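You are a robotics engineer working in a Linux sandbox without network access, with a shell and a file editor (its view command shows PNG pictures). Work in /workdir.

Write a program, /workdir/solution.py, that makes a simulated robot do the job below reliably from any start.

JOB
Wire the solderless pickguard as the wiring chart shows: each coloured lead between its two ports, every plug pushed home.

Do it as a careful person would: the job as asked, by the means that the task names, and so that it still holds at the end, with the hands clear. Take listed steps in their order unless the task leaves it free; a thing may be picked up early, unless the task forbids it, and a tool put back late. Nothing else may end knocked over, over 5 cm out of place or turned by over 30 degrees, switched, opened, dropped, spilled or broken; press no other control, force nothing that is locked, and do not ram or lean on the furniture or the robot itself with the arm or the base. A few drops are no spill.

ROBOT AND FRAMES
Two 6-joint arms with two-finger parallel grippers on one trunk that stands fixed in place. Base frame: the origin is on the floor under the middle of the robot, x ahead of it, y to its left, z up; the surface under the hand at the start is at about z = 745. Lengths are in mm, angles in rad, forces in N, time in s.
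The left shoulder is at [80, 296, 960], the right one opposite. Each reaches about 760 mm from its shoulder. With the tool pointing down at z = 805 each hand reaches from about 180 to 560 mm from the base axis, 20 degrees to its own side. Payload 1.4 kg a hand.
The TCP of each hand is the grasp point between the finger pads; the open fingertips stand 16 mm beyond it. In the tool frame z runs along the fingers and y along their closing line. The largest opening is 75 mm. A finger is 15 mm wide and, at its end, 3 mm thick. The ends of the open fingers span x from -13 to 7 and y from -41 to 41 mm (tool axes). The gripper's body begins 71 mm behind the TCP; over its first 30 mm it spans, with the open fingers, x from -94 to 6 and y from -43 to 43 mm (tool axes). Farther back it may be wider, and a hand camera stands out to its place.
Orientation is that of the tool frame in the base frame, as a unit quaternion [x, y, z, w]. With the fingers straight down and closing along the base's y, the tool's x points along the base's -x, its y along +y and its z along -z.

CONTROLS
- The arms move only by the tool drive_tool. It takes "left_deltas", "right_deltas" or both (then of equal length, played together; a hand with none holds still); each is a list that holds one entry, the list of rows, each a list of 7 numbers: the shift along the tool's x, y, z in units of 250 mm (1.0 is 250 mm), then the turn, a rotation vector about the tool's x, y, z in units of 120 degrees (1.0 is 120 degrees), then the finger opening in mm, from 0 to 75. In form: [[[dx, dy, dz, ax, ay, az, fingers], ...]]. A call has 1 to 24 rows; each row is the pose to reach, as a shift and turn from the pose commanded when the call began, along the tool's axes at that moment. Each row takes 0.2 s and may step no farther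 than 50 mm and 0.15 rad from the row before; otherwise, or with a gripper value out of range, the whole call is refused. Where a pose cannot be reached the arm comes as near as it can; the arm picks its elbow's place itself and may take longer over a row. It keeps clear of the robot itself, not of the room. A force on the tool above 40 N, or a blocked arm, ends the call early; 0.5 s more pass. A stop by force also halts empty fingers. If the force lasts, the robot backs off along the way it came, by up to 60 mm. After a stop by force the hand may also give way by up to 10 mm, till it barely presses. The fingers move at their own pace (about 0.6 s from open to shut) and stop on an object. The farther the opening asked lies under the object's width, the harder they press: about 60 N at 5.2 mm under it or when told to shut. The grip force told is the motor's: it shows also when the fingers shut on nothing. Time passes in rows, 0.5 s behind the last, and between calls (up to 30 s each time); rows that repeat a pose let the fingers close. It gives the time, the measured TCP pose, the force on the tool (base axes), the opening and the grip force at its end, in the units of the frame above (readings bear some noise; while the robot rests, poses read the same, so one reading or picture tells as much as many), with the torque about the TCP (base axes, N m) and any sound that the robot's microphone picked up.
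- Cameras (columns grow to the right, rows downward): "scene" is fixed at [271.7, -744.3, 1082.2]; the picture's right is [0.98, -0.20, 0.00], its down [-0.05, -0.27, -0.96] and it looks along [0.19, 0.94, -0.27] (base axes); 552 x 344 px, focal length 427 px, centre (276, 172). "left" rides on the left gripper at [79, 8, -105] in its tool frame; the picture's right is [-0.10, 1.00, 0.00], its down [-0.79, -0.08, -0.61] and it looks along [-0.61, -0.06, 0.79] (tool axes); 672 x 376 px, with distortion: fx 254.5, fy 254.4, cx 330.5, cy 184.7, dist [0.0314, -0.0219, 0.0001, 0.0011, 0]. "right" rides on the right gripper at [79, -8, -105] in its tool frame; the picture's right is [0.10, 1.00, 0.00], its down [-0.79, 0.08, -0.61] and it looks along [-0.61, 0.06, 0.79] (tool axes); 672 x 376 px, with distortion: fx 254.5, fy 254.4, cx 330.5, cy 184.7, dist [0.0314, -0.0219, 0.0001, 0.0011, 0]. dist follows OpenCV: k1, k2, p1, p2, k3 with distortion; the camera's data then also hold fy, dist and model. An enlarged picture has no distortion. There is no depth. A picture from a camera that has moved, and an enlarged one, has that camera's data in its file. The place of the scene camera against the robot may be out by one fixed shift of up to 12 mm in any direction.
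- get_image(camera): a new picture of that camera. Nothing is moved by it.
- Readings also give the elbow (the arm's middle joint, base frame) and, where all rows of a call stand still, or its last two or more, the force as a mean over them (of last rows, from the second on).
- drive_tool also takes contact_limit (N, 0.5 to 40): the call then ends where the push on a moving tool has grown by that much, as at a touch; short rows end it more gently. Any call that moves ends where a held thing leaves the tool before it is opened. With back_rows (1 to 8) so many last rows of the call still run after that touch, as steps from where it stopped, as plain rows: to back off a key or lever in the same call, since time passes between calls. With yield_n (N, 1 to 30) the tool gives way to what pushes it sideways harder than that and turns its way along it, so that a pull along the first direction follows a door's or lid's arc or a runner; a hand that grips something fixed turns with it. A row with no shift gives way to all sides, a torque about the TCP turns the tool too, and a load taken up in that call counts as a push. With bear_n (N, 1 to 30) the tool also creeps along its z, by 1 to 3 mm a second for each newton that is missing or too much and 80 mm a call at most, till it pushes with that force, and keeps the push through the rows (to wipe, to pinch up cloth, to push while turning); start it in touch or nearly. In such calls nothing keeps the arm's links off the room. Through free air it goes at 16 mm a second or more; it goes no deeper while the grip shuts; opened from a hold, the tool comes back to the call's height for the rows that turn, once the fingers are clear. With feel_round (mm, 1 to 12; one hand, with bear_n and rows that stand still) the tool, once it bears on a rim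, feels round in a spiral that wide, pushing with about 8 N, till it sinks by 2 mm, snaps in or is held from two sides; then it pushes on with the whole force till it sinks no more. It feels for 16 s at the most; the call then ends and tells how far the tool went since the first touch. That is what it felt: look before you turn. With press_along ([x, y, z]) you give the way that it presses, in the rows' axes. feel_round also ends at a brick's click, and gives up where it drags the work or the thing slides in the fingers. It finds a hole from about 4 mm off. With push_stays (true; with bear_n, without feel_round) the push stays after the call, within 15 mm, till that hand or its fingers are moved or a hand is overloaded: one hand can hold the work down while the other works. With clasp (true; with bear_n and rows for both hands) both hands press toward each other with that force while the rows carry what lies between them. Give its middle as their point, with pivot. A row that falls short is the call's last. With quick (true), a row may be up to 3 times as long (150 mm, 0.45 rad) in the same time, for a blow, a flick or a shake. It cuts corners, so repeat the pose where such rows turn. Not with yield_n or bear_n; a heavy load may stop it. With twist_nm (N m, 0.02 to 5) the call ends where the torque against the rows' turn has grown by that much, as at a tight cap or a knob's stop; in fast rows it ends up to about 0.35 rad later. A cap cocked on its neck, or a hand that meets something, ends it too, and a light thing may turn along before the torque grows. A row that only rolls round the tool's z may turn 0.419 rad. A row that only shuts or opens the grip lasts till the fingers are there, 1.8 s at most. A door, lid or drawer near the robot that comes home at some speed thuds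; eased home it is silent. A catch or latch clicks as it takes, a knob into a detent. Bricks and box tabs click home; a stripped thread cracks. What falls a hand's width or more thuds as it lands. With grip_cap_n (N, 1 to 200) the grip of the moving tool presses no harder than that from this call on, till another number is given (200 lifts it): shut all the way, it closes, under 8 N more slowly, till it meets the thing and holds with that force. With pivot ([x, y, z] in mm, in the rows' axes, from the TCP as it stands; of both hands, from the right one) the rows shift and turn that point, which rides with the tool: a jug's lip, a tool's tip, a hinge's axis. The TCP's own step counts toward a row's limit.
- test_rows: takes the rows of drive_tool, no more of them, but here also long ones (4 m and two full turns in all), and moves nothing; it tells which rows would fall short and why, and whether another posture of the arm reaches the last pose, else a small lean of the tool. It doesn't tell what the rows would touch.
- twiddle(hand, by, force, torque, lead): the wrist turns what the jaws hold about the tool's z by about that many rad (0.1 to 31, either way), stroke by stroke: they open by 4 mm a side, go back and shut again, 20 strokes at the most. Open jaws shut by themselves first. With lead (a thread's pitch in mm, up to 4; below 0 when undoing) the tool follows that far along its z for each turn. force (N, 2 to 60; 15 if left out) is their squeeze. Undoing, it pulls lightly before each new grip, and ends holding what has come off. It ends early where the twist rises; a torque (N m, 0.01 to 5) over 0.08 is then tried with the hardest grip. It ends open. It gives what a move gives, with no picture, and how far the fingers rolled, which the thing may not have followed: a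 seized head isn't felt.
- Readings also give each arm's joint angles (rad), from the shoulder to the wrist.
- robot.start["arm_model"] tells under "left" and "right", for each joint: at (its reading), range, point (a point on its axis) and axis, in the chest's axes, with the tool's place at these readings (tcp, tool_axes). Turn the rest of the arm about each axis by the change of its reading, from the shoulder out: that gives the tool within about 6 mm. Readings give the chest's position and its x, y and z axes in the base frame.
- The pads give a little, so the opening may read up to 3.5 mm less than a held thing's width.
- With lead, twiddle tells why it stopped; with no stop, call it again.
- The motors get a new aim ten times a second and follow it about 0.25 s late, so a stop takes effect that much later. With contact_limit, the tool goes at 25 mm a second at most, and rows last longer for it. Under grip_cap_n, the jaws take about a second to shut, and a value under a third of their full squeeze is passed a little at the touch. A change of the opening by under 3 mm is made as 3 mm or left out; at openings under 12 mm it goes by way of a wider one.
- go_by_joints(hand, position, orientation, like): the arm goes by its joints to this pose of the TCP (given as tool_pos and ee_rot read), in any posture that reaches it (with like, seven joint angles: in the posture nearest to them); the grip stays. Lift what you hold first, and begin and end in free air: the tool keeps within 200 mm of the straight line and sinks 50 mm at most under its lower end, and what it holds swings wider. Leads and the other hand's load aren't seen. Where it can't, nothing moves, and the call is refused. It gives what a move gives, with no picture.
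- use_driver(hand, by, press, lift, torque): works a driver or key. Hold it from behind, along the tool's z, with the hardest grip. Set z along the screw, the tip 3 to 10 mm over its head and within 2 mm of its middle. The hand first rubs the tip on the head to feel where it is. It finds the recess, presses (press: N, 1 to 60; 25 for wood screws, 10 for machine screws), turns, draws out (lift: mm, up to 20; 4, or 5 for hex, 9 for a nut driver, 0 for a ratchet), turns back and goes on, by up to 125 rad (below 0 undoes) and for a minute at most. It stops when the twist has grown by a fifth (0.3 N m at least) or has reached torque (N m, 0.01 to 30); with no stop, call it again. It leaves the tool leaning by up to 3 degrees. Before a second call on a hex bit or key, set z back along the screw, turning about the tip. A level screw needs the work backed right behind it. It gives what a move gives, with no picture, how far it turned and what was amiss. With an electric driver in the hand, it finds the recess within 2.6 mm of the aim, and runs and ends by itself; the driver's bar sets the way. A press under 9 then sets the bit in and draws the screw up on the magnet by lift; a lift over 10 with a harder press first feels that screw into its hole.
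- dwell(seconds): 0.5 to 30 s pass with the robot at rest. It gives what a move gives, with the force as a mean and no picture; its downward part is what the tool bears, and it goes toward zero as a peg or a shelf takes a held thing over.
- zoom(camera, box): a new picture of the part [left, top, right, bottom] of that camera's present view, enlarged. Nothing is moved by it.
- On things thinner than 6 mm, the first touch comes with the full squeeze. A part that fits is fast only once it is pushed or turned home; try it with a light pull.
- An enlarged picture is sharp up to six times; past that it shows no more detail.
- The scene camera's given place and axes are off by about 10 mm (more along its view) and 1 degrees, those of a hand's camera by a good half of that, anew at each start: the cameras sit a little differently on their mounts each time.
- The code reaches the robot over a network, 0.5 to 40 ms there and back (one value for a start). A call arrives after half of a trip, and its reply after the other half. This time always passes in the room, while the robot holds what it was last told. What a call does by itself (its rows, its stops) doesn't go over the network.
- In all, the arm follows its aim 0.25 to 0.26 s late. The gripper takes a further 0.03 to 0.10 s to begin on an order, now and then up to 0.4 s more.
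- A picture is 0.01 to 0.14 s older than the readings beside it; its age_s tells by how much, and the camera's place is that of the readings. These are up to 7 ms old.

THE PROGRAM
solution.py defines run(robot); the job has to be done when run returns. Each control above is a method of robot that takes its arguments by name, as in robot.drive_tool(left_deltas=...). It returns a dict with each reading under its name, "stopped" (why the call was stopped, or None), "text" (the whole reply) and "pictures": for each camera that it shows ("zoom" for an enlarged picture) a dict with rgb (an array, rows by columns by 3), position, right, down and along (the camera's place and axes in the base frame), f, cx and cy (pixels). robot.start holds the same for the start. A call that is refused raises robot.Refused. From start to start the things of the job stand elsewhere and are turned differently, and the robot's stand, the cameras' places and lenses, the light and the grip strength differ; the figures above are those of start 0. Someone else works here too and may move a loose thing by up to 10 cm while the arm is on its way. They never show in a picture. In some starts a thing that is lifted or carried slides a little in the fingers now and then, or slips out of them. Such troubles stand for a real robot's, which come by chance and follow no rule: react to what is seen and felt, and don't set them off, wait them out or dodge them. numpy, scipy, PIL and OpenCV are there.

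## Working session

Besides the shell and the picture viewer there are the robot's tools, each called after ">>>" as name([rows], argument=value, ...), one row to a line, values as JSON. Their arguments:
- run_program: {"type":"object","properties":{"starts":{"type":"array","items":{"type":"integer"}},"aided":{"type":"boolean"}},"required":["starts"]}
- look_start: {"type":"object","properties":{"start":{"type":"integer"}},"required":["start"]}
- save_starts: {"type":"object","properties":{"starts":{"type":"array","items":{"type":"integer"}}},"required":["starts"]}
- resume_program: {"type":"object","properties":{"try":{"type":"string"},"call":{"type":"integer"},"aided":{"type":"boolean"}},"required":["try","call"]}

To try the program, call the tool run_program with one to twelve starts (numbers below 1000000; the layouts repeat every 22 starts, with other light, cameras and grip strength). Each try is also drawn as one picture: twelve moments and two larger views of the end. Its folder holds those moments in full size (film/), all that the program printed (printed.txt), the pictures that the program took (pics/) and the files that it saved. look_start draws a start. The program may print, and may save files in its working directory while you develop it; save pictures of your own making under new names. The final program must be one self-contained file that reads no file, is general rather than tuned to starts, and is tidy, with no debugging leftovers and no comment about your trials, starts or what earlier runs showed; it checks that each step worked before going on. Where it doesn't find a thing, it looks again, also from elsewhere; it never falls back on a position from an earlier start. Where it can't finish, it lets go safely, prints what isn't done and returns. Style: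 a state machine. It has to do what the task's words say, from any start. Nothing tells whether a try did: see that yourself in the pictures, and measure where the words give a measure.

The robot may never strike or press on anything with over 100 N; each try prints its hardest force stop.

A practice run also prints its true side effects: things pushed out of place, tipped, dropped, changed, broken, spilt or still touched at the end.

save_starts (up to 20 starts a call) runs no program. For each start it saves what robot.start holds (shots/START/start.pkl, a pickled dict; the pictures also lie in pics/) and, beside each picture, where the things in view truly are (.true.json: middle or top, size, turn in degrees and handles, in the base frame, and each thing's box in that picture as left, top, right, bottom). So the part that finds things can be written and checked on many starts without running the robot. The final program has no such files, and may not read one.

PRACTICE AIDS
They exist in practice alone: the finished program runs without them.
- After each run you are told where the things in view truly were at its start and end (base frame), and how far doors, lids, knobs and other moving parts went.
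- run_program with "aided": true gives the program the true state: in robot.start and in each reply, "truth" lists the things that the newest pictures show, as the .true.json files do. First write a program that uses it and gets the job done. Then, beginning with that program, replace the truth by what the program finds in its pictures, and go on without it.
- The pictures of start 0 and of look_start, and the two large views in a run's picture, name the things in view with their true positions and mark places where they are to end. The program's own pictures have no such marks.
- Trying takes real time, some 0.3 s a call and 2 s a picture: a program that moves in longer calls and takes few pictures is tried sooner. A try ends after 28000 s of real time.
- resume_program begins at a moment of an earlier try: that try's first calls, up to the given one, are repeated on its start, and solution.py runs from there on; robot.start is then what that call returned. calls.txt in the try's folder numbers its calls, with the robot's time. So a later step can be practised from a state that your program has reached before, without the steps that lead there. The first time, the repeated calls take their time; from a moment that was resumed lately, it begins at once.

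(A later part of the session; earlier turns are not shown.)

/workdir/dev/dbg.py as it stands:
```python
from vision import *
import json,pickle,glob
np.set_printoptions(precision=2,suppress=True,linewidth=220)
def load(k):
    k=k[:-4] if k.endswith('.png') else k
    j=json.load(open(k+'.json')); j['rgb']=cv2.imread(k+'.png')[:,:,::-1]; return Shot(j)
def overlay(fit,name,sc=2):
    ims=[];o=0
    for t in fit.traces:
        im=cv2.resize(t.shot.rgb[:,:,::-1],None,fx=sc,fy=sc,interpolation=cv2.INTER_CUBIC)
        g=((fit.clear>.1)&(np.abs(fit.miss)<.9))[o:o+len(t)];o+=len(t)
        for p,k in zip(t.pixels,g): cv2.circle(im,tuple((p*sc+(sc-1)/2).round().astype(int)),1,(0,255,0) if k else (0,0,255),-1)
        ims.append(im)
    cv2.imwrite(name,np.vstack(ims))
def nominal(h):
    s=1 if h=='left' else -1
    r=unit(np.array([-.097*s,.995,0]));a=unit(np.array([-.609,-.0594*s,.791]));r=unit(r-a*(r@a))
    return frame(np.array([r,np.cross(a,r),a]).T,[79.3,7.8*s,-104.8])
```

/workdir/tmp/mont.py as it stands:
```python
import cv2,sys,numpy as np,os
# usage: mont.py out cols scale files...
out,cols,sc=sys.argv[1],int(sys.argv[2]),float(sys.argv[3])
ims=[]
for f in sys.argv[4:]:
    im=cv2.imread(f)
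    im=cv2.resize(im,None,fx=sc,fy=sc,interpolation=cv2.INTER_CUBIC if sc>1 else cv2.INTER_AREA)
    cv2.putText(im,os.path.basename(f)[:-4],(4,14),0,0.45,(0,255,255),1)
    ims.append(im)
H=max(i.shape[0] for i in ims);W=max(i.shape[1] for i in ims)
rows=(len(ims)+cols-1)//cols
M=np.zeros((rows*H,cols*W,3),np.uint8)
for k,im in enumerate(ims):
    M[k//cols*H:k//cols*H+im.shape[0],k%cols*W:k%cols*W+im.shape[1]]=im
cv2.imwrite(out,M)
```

```bash
cd /workdir; ls; ls dev runs runs/007_start0 runs/007_start0/pics; cat solution.py; cat dev/xp.py
```

```text
dev
pics
runs
shots
solution.py
start0
tmp
dev:
__pycache__
an1.py
an2.py
ba0.pkl
ba0.py
ba1.py
ba2.pkl
ba2.py
ba3.pkl
ba3.py
dbg.py
fing.py
geo.py
model.py
trk0.py
vision.py
xp.py

runs:
002_start1
003_start0
004_start0
005_start0
005_start8
006_start0
007_start0

runs/007_start0:
calls.txt
film
film.png
log.pkl
pics
printed.txt
solution.py

runs/007_start0/pics:
000_left.json
000_left.png
000_right.json
000_right.png
000_scene.json
000_scene.png
003_zoom.json
003_zoom.png
004_zoom.json
004_zoom.png
007_zoom.json
007_zoom.png
009_zoom.json
009_zoom.png
018_zoom.json
018_zoom.png
019_zoom.json
019_zoom.png
028_zoom.json
028_zoom.png
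029_zoom.json
029_zoom.png
030_zoom.json
030_zoom.png
033_zoom.json
033_zoom.png
034_zoom.json
034_zoom.png
035_zoom.json
035_zoom.png
038_zoom.json
038_zoom.png
040_zoom.json
040_zoom.png
041_zoom.json
041_zoom.png
043_zoom.json
043_zoom.png
044_zoom.json
044_zoom.png
052_zoom.json
052_zoom.png
053_zoom.json
053_zoom.png
064_zoom.json
064_zoom.png
065_zoom.json
065_zoom.png
066_zoom.json
066_zoom.png
071_zoom.json
071_zoom.png
072_zoom.json
072_zoom.png
073_zoom.json
073_zoom.png
077_zoom.json
077_zoom.png
078_zoom.json
078_zoom.png
079_zoom.json
079_zoom.png
import sys,pickle; sys.path.insert(0,'/workdir/dev')
from xp import *
def run(robot):
  log=[]; org=np.array([420,45,739])
  try:
    L=H(robot,'left',org,log);R=H(robot,'right',org,log)
    R.go(O([-170,-400,200]))
    L.go(O([-80,230,120])); L.calib(); L.fix(25,mm=10,deg=4)
    def pick(x,y,top):
        L.go(O([x,y,top+40]),26); L.fix(); L.go(O([x+.5,y,top+20]));L.fix()
        G=O([x+.5,y,top+4.5]); L.go(G,step=6); print(L.nudge(G)); L.fix(zoom=6,tag='open'); print(L.nudge(G))
        L.rows([L.aim]*4,0,say=True); L.fix(zoom=6,tag='shut'); grip=inv(L.pose)@shift(x,y,top); print('plug top in tool',grip[:3,3])
        scene(robot,org+(x,y,top),6)
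        L.by((0,0,6),say=True,step=2);L.by((0,0,8),say=True);L.fix(zoom=6,tag='lifted');truth(scene(robot,org+(x,y,top),6),'yellow')
        return grip
    def put(x,y,grip):
        at=lambda h: shift(x,y,PORT_TOP+24+h)@inv(grip)
        L.go(at(8),step=12); L.fix(); truth(scene(robot,org+(-20,150,40),3),'yellow')
        L.go(at(3));L.fix(zoom=6,tag='above'); print(L.nudge(at(2)));L.fix(zoom=6,tag='above');print(L.nudge(at(1.5)))
        for k in range(9):
            L.by((0,0,-2),say=True); print('   top',(L.pose@grip)[:3,3]-(x,y,PORT_TOP))
            if k in (2,5,8): L.fix(zoom=6,tag='in'); print('   top',(L.pose@grip)[:3,3]-(x,y,PORT_TOP));truth(scene(robot,org+(x,y,60),6),'yellow')
    g=pick(80,205,31)
    L.go(O([20,170,95]),step=12); L.fix()
    put(-37,99,g)
  finally: pickle.dump(log,open('log.pkl','wb'))
"""experiment helpers (development only)"""
from dbg import *
EDG,BOX=board_model()
def board_edges(eye):
    e=EDG.seen_from(eye); return e[~behind(e.point+unit(e.out)*(e.round[:,None]+.2),eye,BOX)]
def O(p,yaw=0,pitch=0): return shift(*p)@turn('z',yaw)@turn('y',180-pitch)
class H:
    def __init__(s,robot,name,origin,log):
        s.robot,s.name,s.log=robot,name,log; s.take(robot.start); s.aim=s.read.copy(); s.g=75; s.A=shift(*(-np.array(origin,float))); s.B=np.eye(4); s.nom=nominal(name); s.mount=s.nom; s.n=0; s.camread=None
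    def take(s,r):
        s.r=r; s.read=frame(Rot.from_quat(r[s.name+'_ee_rot']).as_matrix(),r[s.name+'_tool_pos']); s.width=r[s.name+'_gripper_width']
    @property
    def pose(s): return s.A@s.read@s.B
    def rows(s,Ts,g=None,say=False,**kw):
        if g is not None: s.g=g
        rs=[[*(x[:3]/250),*(x[3:]/(2*np.pi/3)),s.g] for x in (untwist(inv(s.aim)@T) for T in Ts)]
        r=s.robot.drive_tool(**{s.name+'_deltas':[[[float(v) for v in x] for x in rs]]},**kw); s.take(r); s.aim=Ts[-1]
        ex=[l for l in r['text'].split('\n') if not l.startswith(('left_','right_','chest','t:','left joints','right joints'))]
        if r['stopped'] or 'bear_n' in kw or any('reach' in l for l in ex): s.aim=s.read.copy()
        if ex or r['stopped'] or say: print('   ',s.name,r['t'],ex,r['stopped'],'pose',s.pose[:3,3],'F',r[s.name+'_wrist_force'],'w',s.width,r[s.name+'_gripper_force'])
        return r
    def line(s,T,step=30):
        x=untwist(inv(s.aim)@T); n=min(24,int(max(np.linalg.norm(x[:3])/step,np.linalg.norm(x[3:])/0.12))+1)
        return [blend(s.aim,T,k/n) for k in range(1,n+1)]
    def go(s,W,g=None,step=30,**kw): return s.rows(s.line(inv(s.A)@W@inv(s.B),step),g,**kw)
    def by(s,d,g=None,step=5,**kw): return s.rows(s.line(shift(*d)@s.aim,step),g,**kw)
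    def nudge(s,W,tol=.4,n=6):
        for k in range(n):
            goal=inv(s.A)@W@inv(s.B); e=goal[:3,3]-s.read[:3,3]
            if np.linalg.norm(e)<tol and angle(goal,s.read)<.7: break
            s.rows([frame(goal[:3,:3],s.aim[:3,3]+e*(1 if k==0 else .7))])
        return k,np.linalg.norm(e)
    def shot(s,point=None,zoom=1):
        if zoom==1: box=[0,0,672,376]
        else:
            p=apply(inv(s.mount),point); u,v=p[:2]/p[2]*254.5+(330.5,184.7); w,h=336/zoom,189/zoom
            u=np.clip(u,w,672-w);v=np.clip(v,h,376-h); box=[int(u-w),int(v-h),int(u+w),int(v+h)]
        pic=s.robot.zoom(camera=s.name,box=box)['pictures']['zoom']; sh=Shot(pic); sh.pic=pic; return sh
    def calib(s):
        sh=s.shot((0,0,8),2.2);E=finger_edges(s.width);best=None
        for dz in (-18,-12,-6,0,6,12,18):
            c=s.nom@shift(0,0,dz);t=Trace(sh,E,c);c=slid(c,sh,t.best_shift(sh.f*.1),140-dz)
            f=Fit([sh],lambda e:E,s.nom,doubt(np.eye(4),10,.7),(6,4,3,2,2),c)
            if best is None or f.good>best.good:best=f
        s.mount=best.camera; print('mount',s.mount[:3,3],best.share)
    def fix(s,reach=10,zoom=0,mm=3,deg=1.5,tag=''):
        shots=[s.shot()]+([s.shot((0,0,22),zoom)] if zoom else [])
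        for sh in shots: sh.covered=sh.silhouette([apply(inv(s.mount),h) for h in hand_hulls(s.width)],sh.f*.008)
        s.read=frame((shots[0].read@inv(s.nom))[:3,:3],s.read[:3,3])
        prior=s.pose@s.mount; c=slid(prior,shots[0],Trace(shots[0],board_edges(prior[:3,3]),prior).best_shift(reach),170)
        inf=doubt(inv(s.mount),mm,deg)
        f=Fit(shots[:1],board_edges,prior,inf,(6,5,4,3,2,2),c)
        if zoom: f=Fit(shots,board_edges,prior,inf,(4,3,2,2),f.camera)
        T=f.camera@inv(s.mount); d=T[:3,3]-s.pose[:3,3]; a=angle(T,s.pose); s.B=inv(s.A@s.read)@T
        print('fix',tag,T[:3,3],'jump',d,round(a,2),'share %.2f'%f.share,f.count,'spread %.2f'%f.spread(inv(s.mount)[:3,3]))
        s.log.append(dict(tag=tag,hand=s.name,pics=[x.pic for x in shots],camera=f.camera,mount=s.mount,width=s.width,r=s.r)); s.shots=shots
        return f
def scene(robot,base,zoom=4):
    c=robot.start['pictures'].get('scene') or scene.c
    d=np.array(base)-c['position'];u=c['cx']+c['f']*d@c['right']/(d@c['along']);v=c['cy']+c['f']*d@c['down']/(d@c['along']);w,h=276/zoom,172/zoom
    u=np.clip(u,w,552-w);v=np.clip(v,h,344-h)
    return robot.zoom(camera='scene',box=[int(u-w),int(v-h),int(u+w),int(v+h)])
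def truth(r,name):
    print('   truth',[(t['centre'],t.get('yaw'),t.get('tilt')) for t in r.get('truth',[]) if t['name']==name+' plug'])
```

```bash
cd /workdir; cat dev/geo.py dev/model.py dev/vision.py dev/dbg.py
```

```text
import numpy as np
import cv2
from scipy.spatial.transform import Rotation as Rot

# ---------------------------------------------------------------------------
# Frames
# ---------------------------------------------------------------------------


def frame(R=None, p=(0, 0, 0)):
    T = np.eye(4)
    if R is not None:
        T[:3, :3] = R
    T[:3, 3] = p
    return T


def shift(x, y, z):
    return frame(p=(x, y, z))


def turn(axis, degrees):
    return frame(Rot.from_euler(axis, degrees, degrees=True).as_matrix())


def inv(T):
    return frame(T[:3, :3].T, -T[:3, :3].T @ T[:3, 3])


def apply(T, points):
    return np.asarray(points, float) @ T[:3, :3].T + T[:3, 3]


def twist(x):
    """The frame of a shift x[:3] and a rotation vector x[3:]."""
    return frame(Rot.from_rotvec(x[3:]).as_matrix(), x[:3])


def untwist(T):
    return np.r_[T[:3, 3], Rot.from_matrix(T[:3, :3]).as_rotvec()]


def blend(A, B, s):
    return A @ twist(untwist(inv(A) @ B) * s)


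def unit(v):
    return v / np.maximum(np.linalg.norm(v, axis=-1, keepdims=True), 1e-9)


def angle(A, B):
    return float(np.degrees(np.linalg.norm(untwist(inv(A) @ B)[3:])))


class Chain:
    """The six moving joints of one arm, in the base frame."""

    def __init__(self, model, reading):
        chest = frame(np.array(reading["chest axes"]).T, reading["chest position"])
        self.used = [i for i, (lo, hi) in enumerate(model["range"]) if hi > lo]
        self.at = np.array(model["at"])[self.used]
        self.low, self.high = np.array(model["range"])[self.used].T
        self.points = apply(chest, np.array(model["point"])[self.used])
        self.axes = unit(np.array(model["axis"])[self.used] @ chest[:3, :3].T)
        tool = Rot.from_matrix(np.array(model["tool_axes"]).T).as_matrix()
        self.tool = chest @ frame(tool, model["tcp"])
        self.cross = [np.cross(np.eye(3), a) for a in self.axes]

    def forward(self, q):
        """The tool's frame, and its Jacobian in base axes."""
        T, points, axes = np.eye(4), [], []
        for point, axis, K, a in zip(self.points, self.axes, self.cross, q - self.at):
            points.append(apply(T, point))
            axes.append(T[:3, :3] @ axis)
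            R = np.eye(3) + np.sin(a) * K + (1 - np.cos(a)) * K @ K
            T = T @ frame(R, point - R @ point)
        T = T @ self.tool
        axes = np.array(axes)
        return T, np.vstack([np.cross(axes, T[:3, 3] - np.array(points)).T, axes.T])

    def inverse(self, goal, q):
        """Joint angles for a tool frame, starting from q; None if there are none."""
        scale = np.array([1, 1, 1, 200, 200, 200])
        for _ in range(40):
            T, J = self.forward(q)
            miss = np.r_[goal[:3, 3] - T[:3, 3], Rot.from_matrix(goal[:3, :3] @ T[:3, :3].T).as_rotvec()] * scale
            if np.linalg.norm(miss) < 0.005:
                return q
            J = J * scale[:, None]
            step = np.linalg.solve(J.T @ J + 4 * np.eye(6), J.T @ miss)
            q = np.clip(q + step * min(1, 0.4 / np.abs(step).max()), self.low, self.high)
        return None

    def room(self, q):
        """How far the joints are from their ends, in rad."""
        return -1.0 if q is None else float(np.minimum(q - self.low, self.high - q).min())
from geo import *

# ---------------------------------------------------------------------------
# The parts, in mm. The board's frame has its origin on the bench top, midway
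# between the two racks, with x along the racked leads and z up.
# ---------------------------------------------------------------------------

PORTS = {
    "SELECTOR N": (-37, 99), "SELECTOR M": (-37, 71), "SELECTOR B": (-37, 43), "SELECTOR OUT": (-37, 15),
    "NECK": (20, 90), "MIDDLE": (20, 32), "BRIDGE": (20, -26),
    "VOLUME IN": (-20, -24), "VOLUME OUT": (-20, -52), "VOLUME TONE": (-53, -38),
    "TREBLE IN": (-57, -81), "TREBLE OUT": (-57, -109), "BASS": (-101, -123),
    "JACK SIG": (22, -106), "JACK 9V": (22, -134), "BATTERY": (64, -120),
}
CIRCUIT_BOARDS = [(-68, -26, 2, 112), (-79, -11, -65, -11), (-86, -46, -121, -69), (-120, -90, -140, -106),
                  (-9, 33, -147, -93)]
RACK_ROWS = (205, 243, 281, 319, -205, -243, -281, -319)
PORT_TOP, DECK, RACK_TOP, BASE_TOP = 57.1, 46.65, 13.5, 10.0

DARK, LIGHT = (0.33, 0.33, 0.33), (-0.33, -0.33, -0.33)
GREEN, WHITE, WOOD = (1.0, -0.4, 0.0), (-0.7, 0.3, -0.3), (-0.6, 0.0, 1.2)
UP = np.array([0.0, 0.0, 1.0])


class Edges:
    """Points along edges. One shows where the eye is before its face `front` and behind its face `back`.

    `out` points away from the part, `round` is the edge's radius, and `colour` weighs the change of
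    red, green and blue on the way out.
    """

    FIELDS = ("point", "along", "out", "front", "back", "round", "colour")

    def __init__(self, *arrays):
        for name, array in zip(self.FIELDS, arrays):
            setattr(self, name, np.asarray(array, float))

    def __len__(self):
        return len(self.point)

    def __getitem__(self, which):
        return Edges(*(getattr(self, name)[which] for name in self.FIELDS))

    @classmethod
    def join(cls, parts):
        return cls(*(np.concatenate([getattr(part, name) for part in parts]) for name in cls.FIELDS))

    @classmethod
    def line(cls, a, b, out, colour, step, front=None, back=None, radius=0.0):
        a, b = np.array(a, float), np.array(b, float)
        n = max(1, round(np.linalg.norm(b - a) / step))
        points = a + (np.arange(n)[:, None] + 0.5) / n * (b - a)
        same = (unit(b - a), out, np.zeros(3) if front is None else front, np.zeros(3) if back is None else back)
        return cls(points, *(np.tile(v, (n, 1)) for v in same), np.full(n, radius), np.tile(colour, (n, 1)))

    @classmethod
    def rim(cls, x0, x1, y0, y1, z, colour, step, margin, side=0):
        """A level rectangle: all of it (side 0), or where its walls are hidden (1) or seen (-1)."""
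        parts = []
        for a, b, out in (((x0, y0 + margin), (x0, y1 - margin), (-1, 0, 0)), ((x1, y0 + margin), (x1, y1 - margin), (1, 0, 0)),
                          ((x0 + margin, y0), (x1 - margin, y0), (0, -1, 0)), ((x0 + margin, y1), (x1 - margin, y1), (0, 1, 0))):
            parts.append(cls.line((*a, z), (*b, z), out, colour, step, UP, side * np.array(out)))
        return cls.join(parts)

    @classmethod
    def box(cls, bounds, colour, step, radius=0.0, margin=0.7):
        """The outline of a box, from whichever side it is seen."""
        ends = np.reshape(bounds, (3, 2)) + [radius, -radius]
        parts = []
        for k in range(3):
            i, j = (k + 1) % 3, (k + 2) % 3
            for si, sj in ((0, 0), (0, 1), (1, 0), (1, 1)):
                a, b = np.zeros(3), np.zeros(3)
                a[[i, j, k]] = ends[i, si], ends[j, sj], ends[k, 0] + margin
                b[[i, j, k]] = ends[i, si], ends[j, sj], ends[k, 1] - margin
                m, n = np.eye(3)[i] * (2 * si - 1), np.eye(3)[j] * (2 * sj - 1)
                if b[k] > a[k]:
                    parts += [cls.line(a, b, m + n, colour, step, f, g, radius) for f, g in ((m, n), (n, m))]
        return cls.join(parts)

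    def moved(self, T):
        R = T[:3, :3].T
        return Edges(apply(T, self.point), self.along @ R, self.out @ R, self.front @ R, self.back @ R,
                     self.round, self.colour)

    def seen_from(self, eye):
        view = eye - self.point
        return self[((self.front * view).sum(1) >= 0) & ((self.back * view).sum(1) <= 0)]


def behind(points, eye, boxes, gap=1.5):
    """Which points have one of the boxes (rows of x0, x1, y0, y1, z0, z1) between them and the eye."""
    ray = eye - points + 1e-6
    start = (points + unit(ray) * gap)[:, None]
    t0, t1 = (boxes[:, 0::2] - start) / ray[:, None], (boxes[:, 1::2] - start) / ray[:, None]
    return (np.maximum(t0, t1).min(2) > np.maximum(np.minimum(t0, t1).max(2), 0)).any(1)


def board_model(q=dict(px=7.35, py=8.35, pr=0.6, pz=0.0, hx=2.7, hy=4.03, br=1.0, bz=0.0)):
    """The edges of the fixed parts, and the boxes that may hide them."""
    edges, boxes = [], []
    for x, y in PORTS.values():
        boxes.append((x - q['px'], x + q['px'], y - q['py'], y + q['py'], DECK - q['pr'], PORT_TOP+q['pz']))
        edges.append(Edges.box(boxes[-1], WHITE, 2.2, q['pr']))
        edges.append(Edges.rim(x - q['hx'], x + q['hx'], y - q['hy'], y + q['hy'], PORT_TOP + 0.2, DARK, 0.9, 0.7))
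    for outline in CIRCUIT_BOARDS:
        boxes.append((*outline, DECK - 1.6, DECK))
        edges.append(Edges.box(boxes[-1], GREEN, 3.5, margin=1.5))
    for name in ("NECK", "MIDDLE", "BRIDGE"):
        y = PORTS[name][1]
        boxes.append((5, 79, y - 9, y + 9, DECK - 12, DECK))
        for s, x in ((-1, 10.8), (1, 73.2)):
            edges.append(Edges.line((11, y + 10 * s, DECK), (73, y + 10 * s, DECK), (0, s, 0), DARK, 4, UP, (0, s, 0)))
            for a in np.linspace(-1.3, 1.3, 8):
                out = np.array([s * np.cos(a), np.sin(a), 0])
                mid, half = (x, y, DECK) + 10 * out, np.cross(UP, out)
                edges.append(Edges.line(mid - half, mid + half, out, DARK, 4, UP, out))
    boxes.append((52, 117, -137, -103, BASE_TOP, DECK+q['bz']))
    edges.append(Edges.box(boxes[-1], DARK, 4, q['br']))
    for outline, top in (((-130, 122, -160, 160), BASE_TOP), ((-100, 100, 188, 336), RACK_TOP),
                         ((-100, 100, -336, -188), RACK_TOP)):
        boxes.append((*outline, 0, top))
        edges += [Edges.rim(*outline, top, WOOD, 4, 3, 1), Edges.rim(*outline, top, LIGHT, 4, 3, -1)]
    boxes += [(-75, 92, -68, 118, 31, 34), (-5, 29, -137, -103, BASE_TOP, DECK - 2)]
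    return Edges.join(edges), np.array(boxes, float)


def finger_edges(opening, q=dict(a=3.45, b=7.1, c=-25.0, d=15.5, e=0.0, f=0.1)):
    """The outline of the fingertips as the hand's camera sees it, in the tool's frame."""
    parts = []
    for s in (-1, 1):
        y = s * opening / 2
        parts += [Edges.line((5, y, 16+q['e']), (-4, y, 16+q['e']), (0, -s, 0), DARK, 0.8),
                  Edges.line((-7, y+s*q['f'], 14), (q['c'], y+s*q['f'], -5), (0, -s, 0), DARK, 2),
                  Edges.line((6, y + s * q['a'], 13), (6, y + s * q['b'], -8), (0, s, 0), DARK, 1.2),
                  Edges.line((6.5, y + s * 0.7, q['d']), (6.5, y + s * 2.3, q['d']), (1, 0, 1), DARK, 0.25)]
    return Edges.join(parts)


def hand_hulls(opening):
    """Corner points of the two fingers and of the gripper's body, in the tool's frame."""
    finger = np.array([(7, 0, 16), (7, 3.5, 16), (-6, 0, 16), (-6, 3.5, 16), (7, 0, -55), (7, 21, -55),
                       (-75, 0, -55), (-75, 21, -55)]) + (0, opening / 2, 0)
    body = [(x, y, z) for x in (-94, 7) for y in (-60, 60) for z in (-52, -100)]
    return [finger, finger * (1, -1, 1), np.array(body, float)]
from model import *

# ---------------------------------------------------------------------------
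# Pictures, and fitting known edges to them
# ---------------------------------------------------------------------------


class Shot:
    """One picture, free of distortion. `read` is the camera's frame by the robot's readings."""

    def __init__(self, picture):
        self.rgb = np.ascontiguousarray(picture["rgb"])
        self.f = float(picture["f"])
        self.centre = np.array([picture["cx"], picture["cy"]]) - 0.5
        if picture.get("dist") is not None:
            K = np.array([[self.f, 0, self.centre[0]], [0, self.f, self.centre[1]], [0, 0, 1]])
            self.rgb = cv2.undistort(self.rgb, K, np.array(picture["dist"], float))
        axes = np.array([picture["right"], picture["down"], picture["along"]]).T
        self.read = frame(Rot.from_matrix(axes).as_matrix(), picture["position"])
        self.height, self.width = self.rgb.shape[:2]
        self.smooth = cv2.GaussianBlur(self.rgb.astype(np.float32), (0, 0), 0.7)
        self.covered = np.zeros((self.height, self.width), np.uint8)

    def project(self, points):
        """Pixels of points given in the camera's frame."""
        return points[..., :2] / np.maximum(points[..., 2:], 1.0) * self.f + self.centre

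    def rays(self, pixels):
        flat = (np.asarray(pixels, float) - self.centre) / self.f
        return np.concatenate([flat, np.ones_like(flat[..., :1])], -1)

    def inside(self, pixels, border=3):
        return ((pixels >= border) & (pixels < (self.width - 1 - border, self.height - 1 - border))).all(-1)

    def silhouette(self, hulls, grow=0.0):
        """The mask of convex bodies, each given by its corners in the camera's frame."""
        mask = np.zeros_like(self.covered)
        for hull in hulls:
            corners = cv2.convexHull(np.round(self.project(hull) * 8).clip(-2e5, 2e5).astype(np.int32))
            cv2.fillConvexPoly(mask, corners, 1, shift=3)
            if grow >= 1:
                cv2.polylines(mask, [corners], True, 1, int(2 * grow), shift=3)
        return mask

    def sample(self, image, pixels):
        pixels = np.asarray(pixels, np.float32)
        return cv2.remap(image, pixels[..., 0], pixels[..., 1], cv2.INTER_LINEAR, borderMode=cv2.BORDER_REPLICATE)


class Trace:
    """Edges as they should lie in a picture whose camera has the given frame among them."""

    def __init__(self, shot, edges, camera):
        edges = edges.moved(inv(camera))
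        pixels = shot.project(edges.point)
        keep = (edges.point[:, 2] > 20) & shot.inside(pixels)
        at = np.round(pixels[keep]).astype(int)
        keep[keep] = shot.covered[at[:, 1], at[:, 0]] == 0
        self.shot, self.edges, pixels = shot, edges[keep], pixels[keep]
        point = self.edges.point
        along = unit(shot.project(point + 0.1 * self.edges.along) - pixels)
        normal = along[:, ::-1] * (1, -1)
        outward = ((shot.project(point + 0.1 * self.edges.out) - pixels) * normal).sum(1, keepdims=True)
        self.normal = normal * np.where(outward < 0, -1, 1)
        scale = shot.f / point[:, 2:]
        self.pixels = pixels + self.normal * self.edges.round[:, None] * scale
        pull = np.c_[self.normal, -(self.normal * point[:, :2]).sum(1) / point[:, 2]] * scale
        self.slope = np.c_[-pull, np.cross(pull, point)]

    def __len__(self):
        return len(self.pixels)

    def search(self, reach):
        """How far out the picture's edge lies at each point, in pixels, and how clear it is (0 to 1)."""
        steps = np.arange(-reach - 1, reach + 1.01, 0.5)
        across = self.pixels[:, None] + self.normal[:, None] * steps[:, None]
        side = self.normal[:, None, ::-1] * (1, -1)
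        profile = sum(self.shot.sample(self.shot.smooth, across + k * side) for k in (-1, 0, 1)) / 3
        change = profile[:, 2:] - profile[:, :-2]
        colour = self.edges.colour[:, None]
        score = np.where(colour.any(2), (change * colour).sum(2), np.linalg.norm(change, axis=2) / 1.7)
        steps, rows = steps[1:-1], np.arange(len(self))
        best = (score * np.exp(-0.5 * (steps / reach) ** 2))[:, 1:-1].argmax(1) + 1
        for _ in range(2):
            best = np.clip(best + (score[rows, best + 1] > score[rows, best]) * 1
                           - (score[rows, best - 1] > score[rows, best]), 1, len(steps) - 2)
        a, b, c = (score[rows, best + k] for k in (-1, 0, 1))
        peak = (b >= a) & (b >= c)
        offset = steps[best] + peak * 0.25 * (a - c) / np.minimum(a - 2 * b + c, -1e-6)
        return offset, peak * np.clip((b - 2.5) / 10, 0, 1)

    def best_shift(self, reach):
        """The shift in the picture, up to `reach` pixels, that lays the edges best on the picture's."""
        step = max(1.0, reach / 14)
        image = cv2.GaussianBlur(self.shot.smooth, (0, 0), 0.7 * step)
        gx, gy = (cv2.Sobel(image, -1, *d) * (0.5 + 0.5 * step) for d in ((1, 0), (0, 1)))
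        some = slice(None, None, len(self) // 500 + 1)
        shifts = np.mgrid[-reach:reach + 0.1:step, -reach:reach + 0.1:step].reshape(2, -1).T
        at = self.pixels[some] + shifts[:, None]
        normal, colour = self.normal[some], self.edges.colour[some]
        change = self.shot.sample(gx, at) * normal[:, :1] + self.shot.sample(gy, at) * normal[:, 1:]
        score = np.where(colour.any(1), (change * colour).sum(2), np.linalg.norm(change, axis=2) / 1.7)
        return shifts[np.tanh(score / 60).sum(1).argmax()]


def doubt(pivot, mm, degrees):
    """The information of a camera frame that is known to `mm` at the frame `pivot` and to `degrees` about it."""
    back = inv(pivot)
    R, p = back[:3, :3], back[:3, 3]
    A = np.block([[R, np.cross(np.eye(3), p) @ R], [np.zeros((3, 3)), R]])
    sigma = np.r_[np.broadcast_to(mm, 3), np.radians(np.broadcast_to(degrees, 3))]
    return A.T @ (A / sigma[:, None] ** 2)


class Fit:
    """The camera frame that lays edges(eye) on the pictures, near a prior frame with the given information."""

    def __init__(self, shots, edges, prior, information, reaches, start=None):
        self.camera = prior if start is None else start
        self.good, self.count, self.information = 0.0, 0, information
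        for reach in reaches:
            visible = edges(self.camera[:3, 3])
            traces = [t for t in (Trace(shot, visible, self.camera) for shot in shots) if len(t)]
            if not traces:
                break
            offset, clear = np.hstack([trace.search(reach) for trace in traces])
            slope = np.vstack([trace.slope for trace in traces])
            pull = information @ untwist(inv(self.camera) @ prior)
            step = np.zeros(6)
            for width in (1.0, 0.7, 0.5, 0.4, 0.33, 0.33):
                miss = offset - slope @ step
                weight = clear / (1 + (miss / (width * reach)) ** 2) ** 2
                self.information = (slope.T * weight) @ slope + information
                step = np.linalg.solve(self.information, (slope.T * weight) @ offset + pull)
            self.camera = self.camera @ twist(step)
            self.good, self.count = float(((clear > 0.1) & (np.abs(miss) < 0.9)).sum()), len(miss)
            self.traces, self.miss, self.clear = traces, miss, clear

    @property
    def share(self):
        return self.good / max(self.count, 1)

    def spread(self, point):
        """How unsure the place of a point (given in the camera's frame) is, in mm."""
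        A = np.c_[np.eye(3), -np.cross(np.eye(3), point)]
        return float(np.sqrt(np.trace(A @ np.linalg.solve(self.information, A.T))))


def slid(camera, shot, pixels, depth):
    """The camera frame, moved so that things at that depth shift by so many pixels."""
    return camera @ shift(*(-np.asarray(pixels) * depth / shot.f), 0)
from vision import *
import json,pickle,glob
np.set_printoptions(precision=2,suppress=True,linewidth=220)
def load(k):
    k=k[:-4] if k.endswith('.png') else k
    j=json.load(open(k+'.json')); j['rgb']=cv2.imread(k+'.png')[:,:,::-1]; return Shot(j)
def overlay(fit,name,sc=2):
    ims=[];o=0
    for t in fit.traces:
        im=cv2.resize(t.shot.rgb[:,:,::-1],None,fx=sc,fy=sc,interpolation=cv2.INTER_CUBIC)
        g=((fit.clear>.1)&(np.abs(fit.miss)<.9))[o:o+len(t)];o+=len(t)
        for p,k in zip(t.pixels,g): cv2.circle(im,tuple((p*sc+(sc-1)/2).round().astype(int)),1,(0,255,0) if k else (0,0,255),-1)
        ims.append(im)
    cv2.imwrite(name,np.vstack(ims))
def nominal(h):
    s=1 if h=='left' else -1
    r=unit(np.array([-.097*s,.995,0]));a=unit(np.array([-.609,-.0594*s,.791]));r=unit(r-a*(r@a))
    return frame(np.array([r,np.cross(a,r),a]).T,[79.3,7.8*s,-104.8])
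```

```bash
cd /workdir; cat runs/007_start0/calls.txt | cut -c1-150 | tail -45; P=runs/007_start0/pics; python3 tmp/mont.py tmp/m.png 3 0.9 $P/029_zoom.png $P/034_zoom.png $P/035_zoom.png $P/040_zoom.png $P/041_zoom.png $P/043_zoom.png $P/053_zoom.png $P/065_zoom.png $P/066_zoom.png $P/077_zoom.png $P/078_zoom.png $P/079_zoom.png
```

```text
28 20.2 s drive_tool
29 21.1 s drive_tool
30 21.1 s zoom
31 21.1 s zoom
32 21.3 s zoom
33 23.2 s drive_tool
34 23.2 s zoom
35 25.5 s drive_tool
36 25.5 s zoom
37 25.6 s zoom
38 26.4 s drive_tool
39 26.4 s zoom
40 26.4 s zoom
41 27.3 s drive_tool
42 28.0 s drive_tool
43 28.8 s drive_tool
44 29.5 s drive_tool
45 30.2 s drive_tool
46 30.9 s drive_tool
47 31.0 s zoom
48 31.0 s zoom
49 31.9 s drive_tool
50 32.6 s drive_tool
51 33.3 s drive_tool
52 34.1 s drive_tool
53 34.8 s drive_tool
54 35.5 s drive_tool
55 36.2 s drive_tool
56 37.0 s drive_tool
57 37.7 s drive_tool
58 37.7 s zoom
59 37.8 s zoom
60 37.9 s zoom
61 38.7 s drive_tool
62 39.4 s drive_tool
63 40.1 s drive_tool
64 40.1 s zoom
65 40.2 s zoom
66 40.3 s zoom
67 41.1 s drive_tool
68 41.8 s drive_tool
69 42.5 s drive_tool
70 42.5 s zoom
71 42.6 s zoom
72 42.7 s zoom
```

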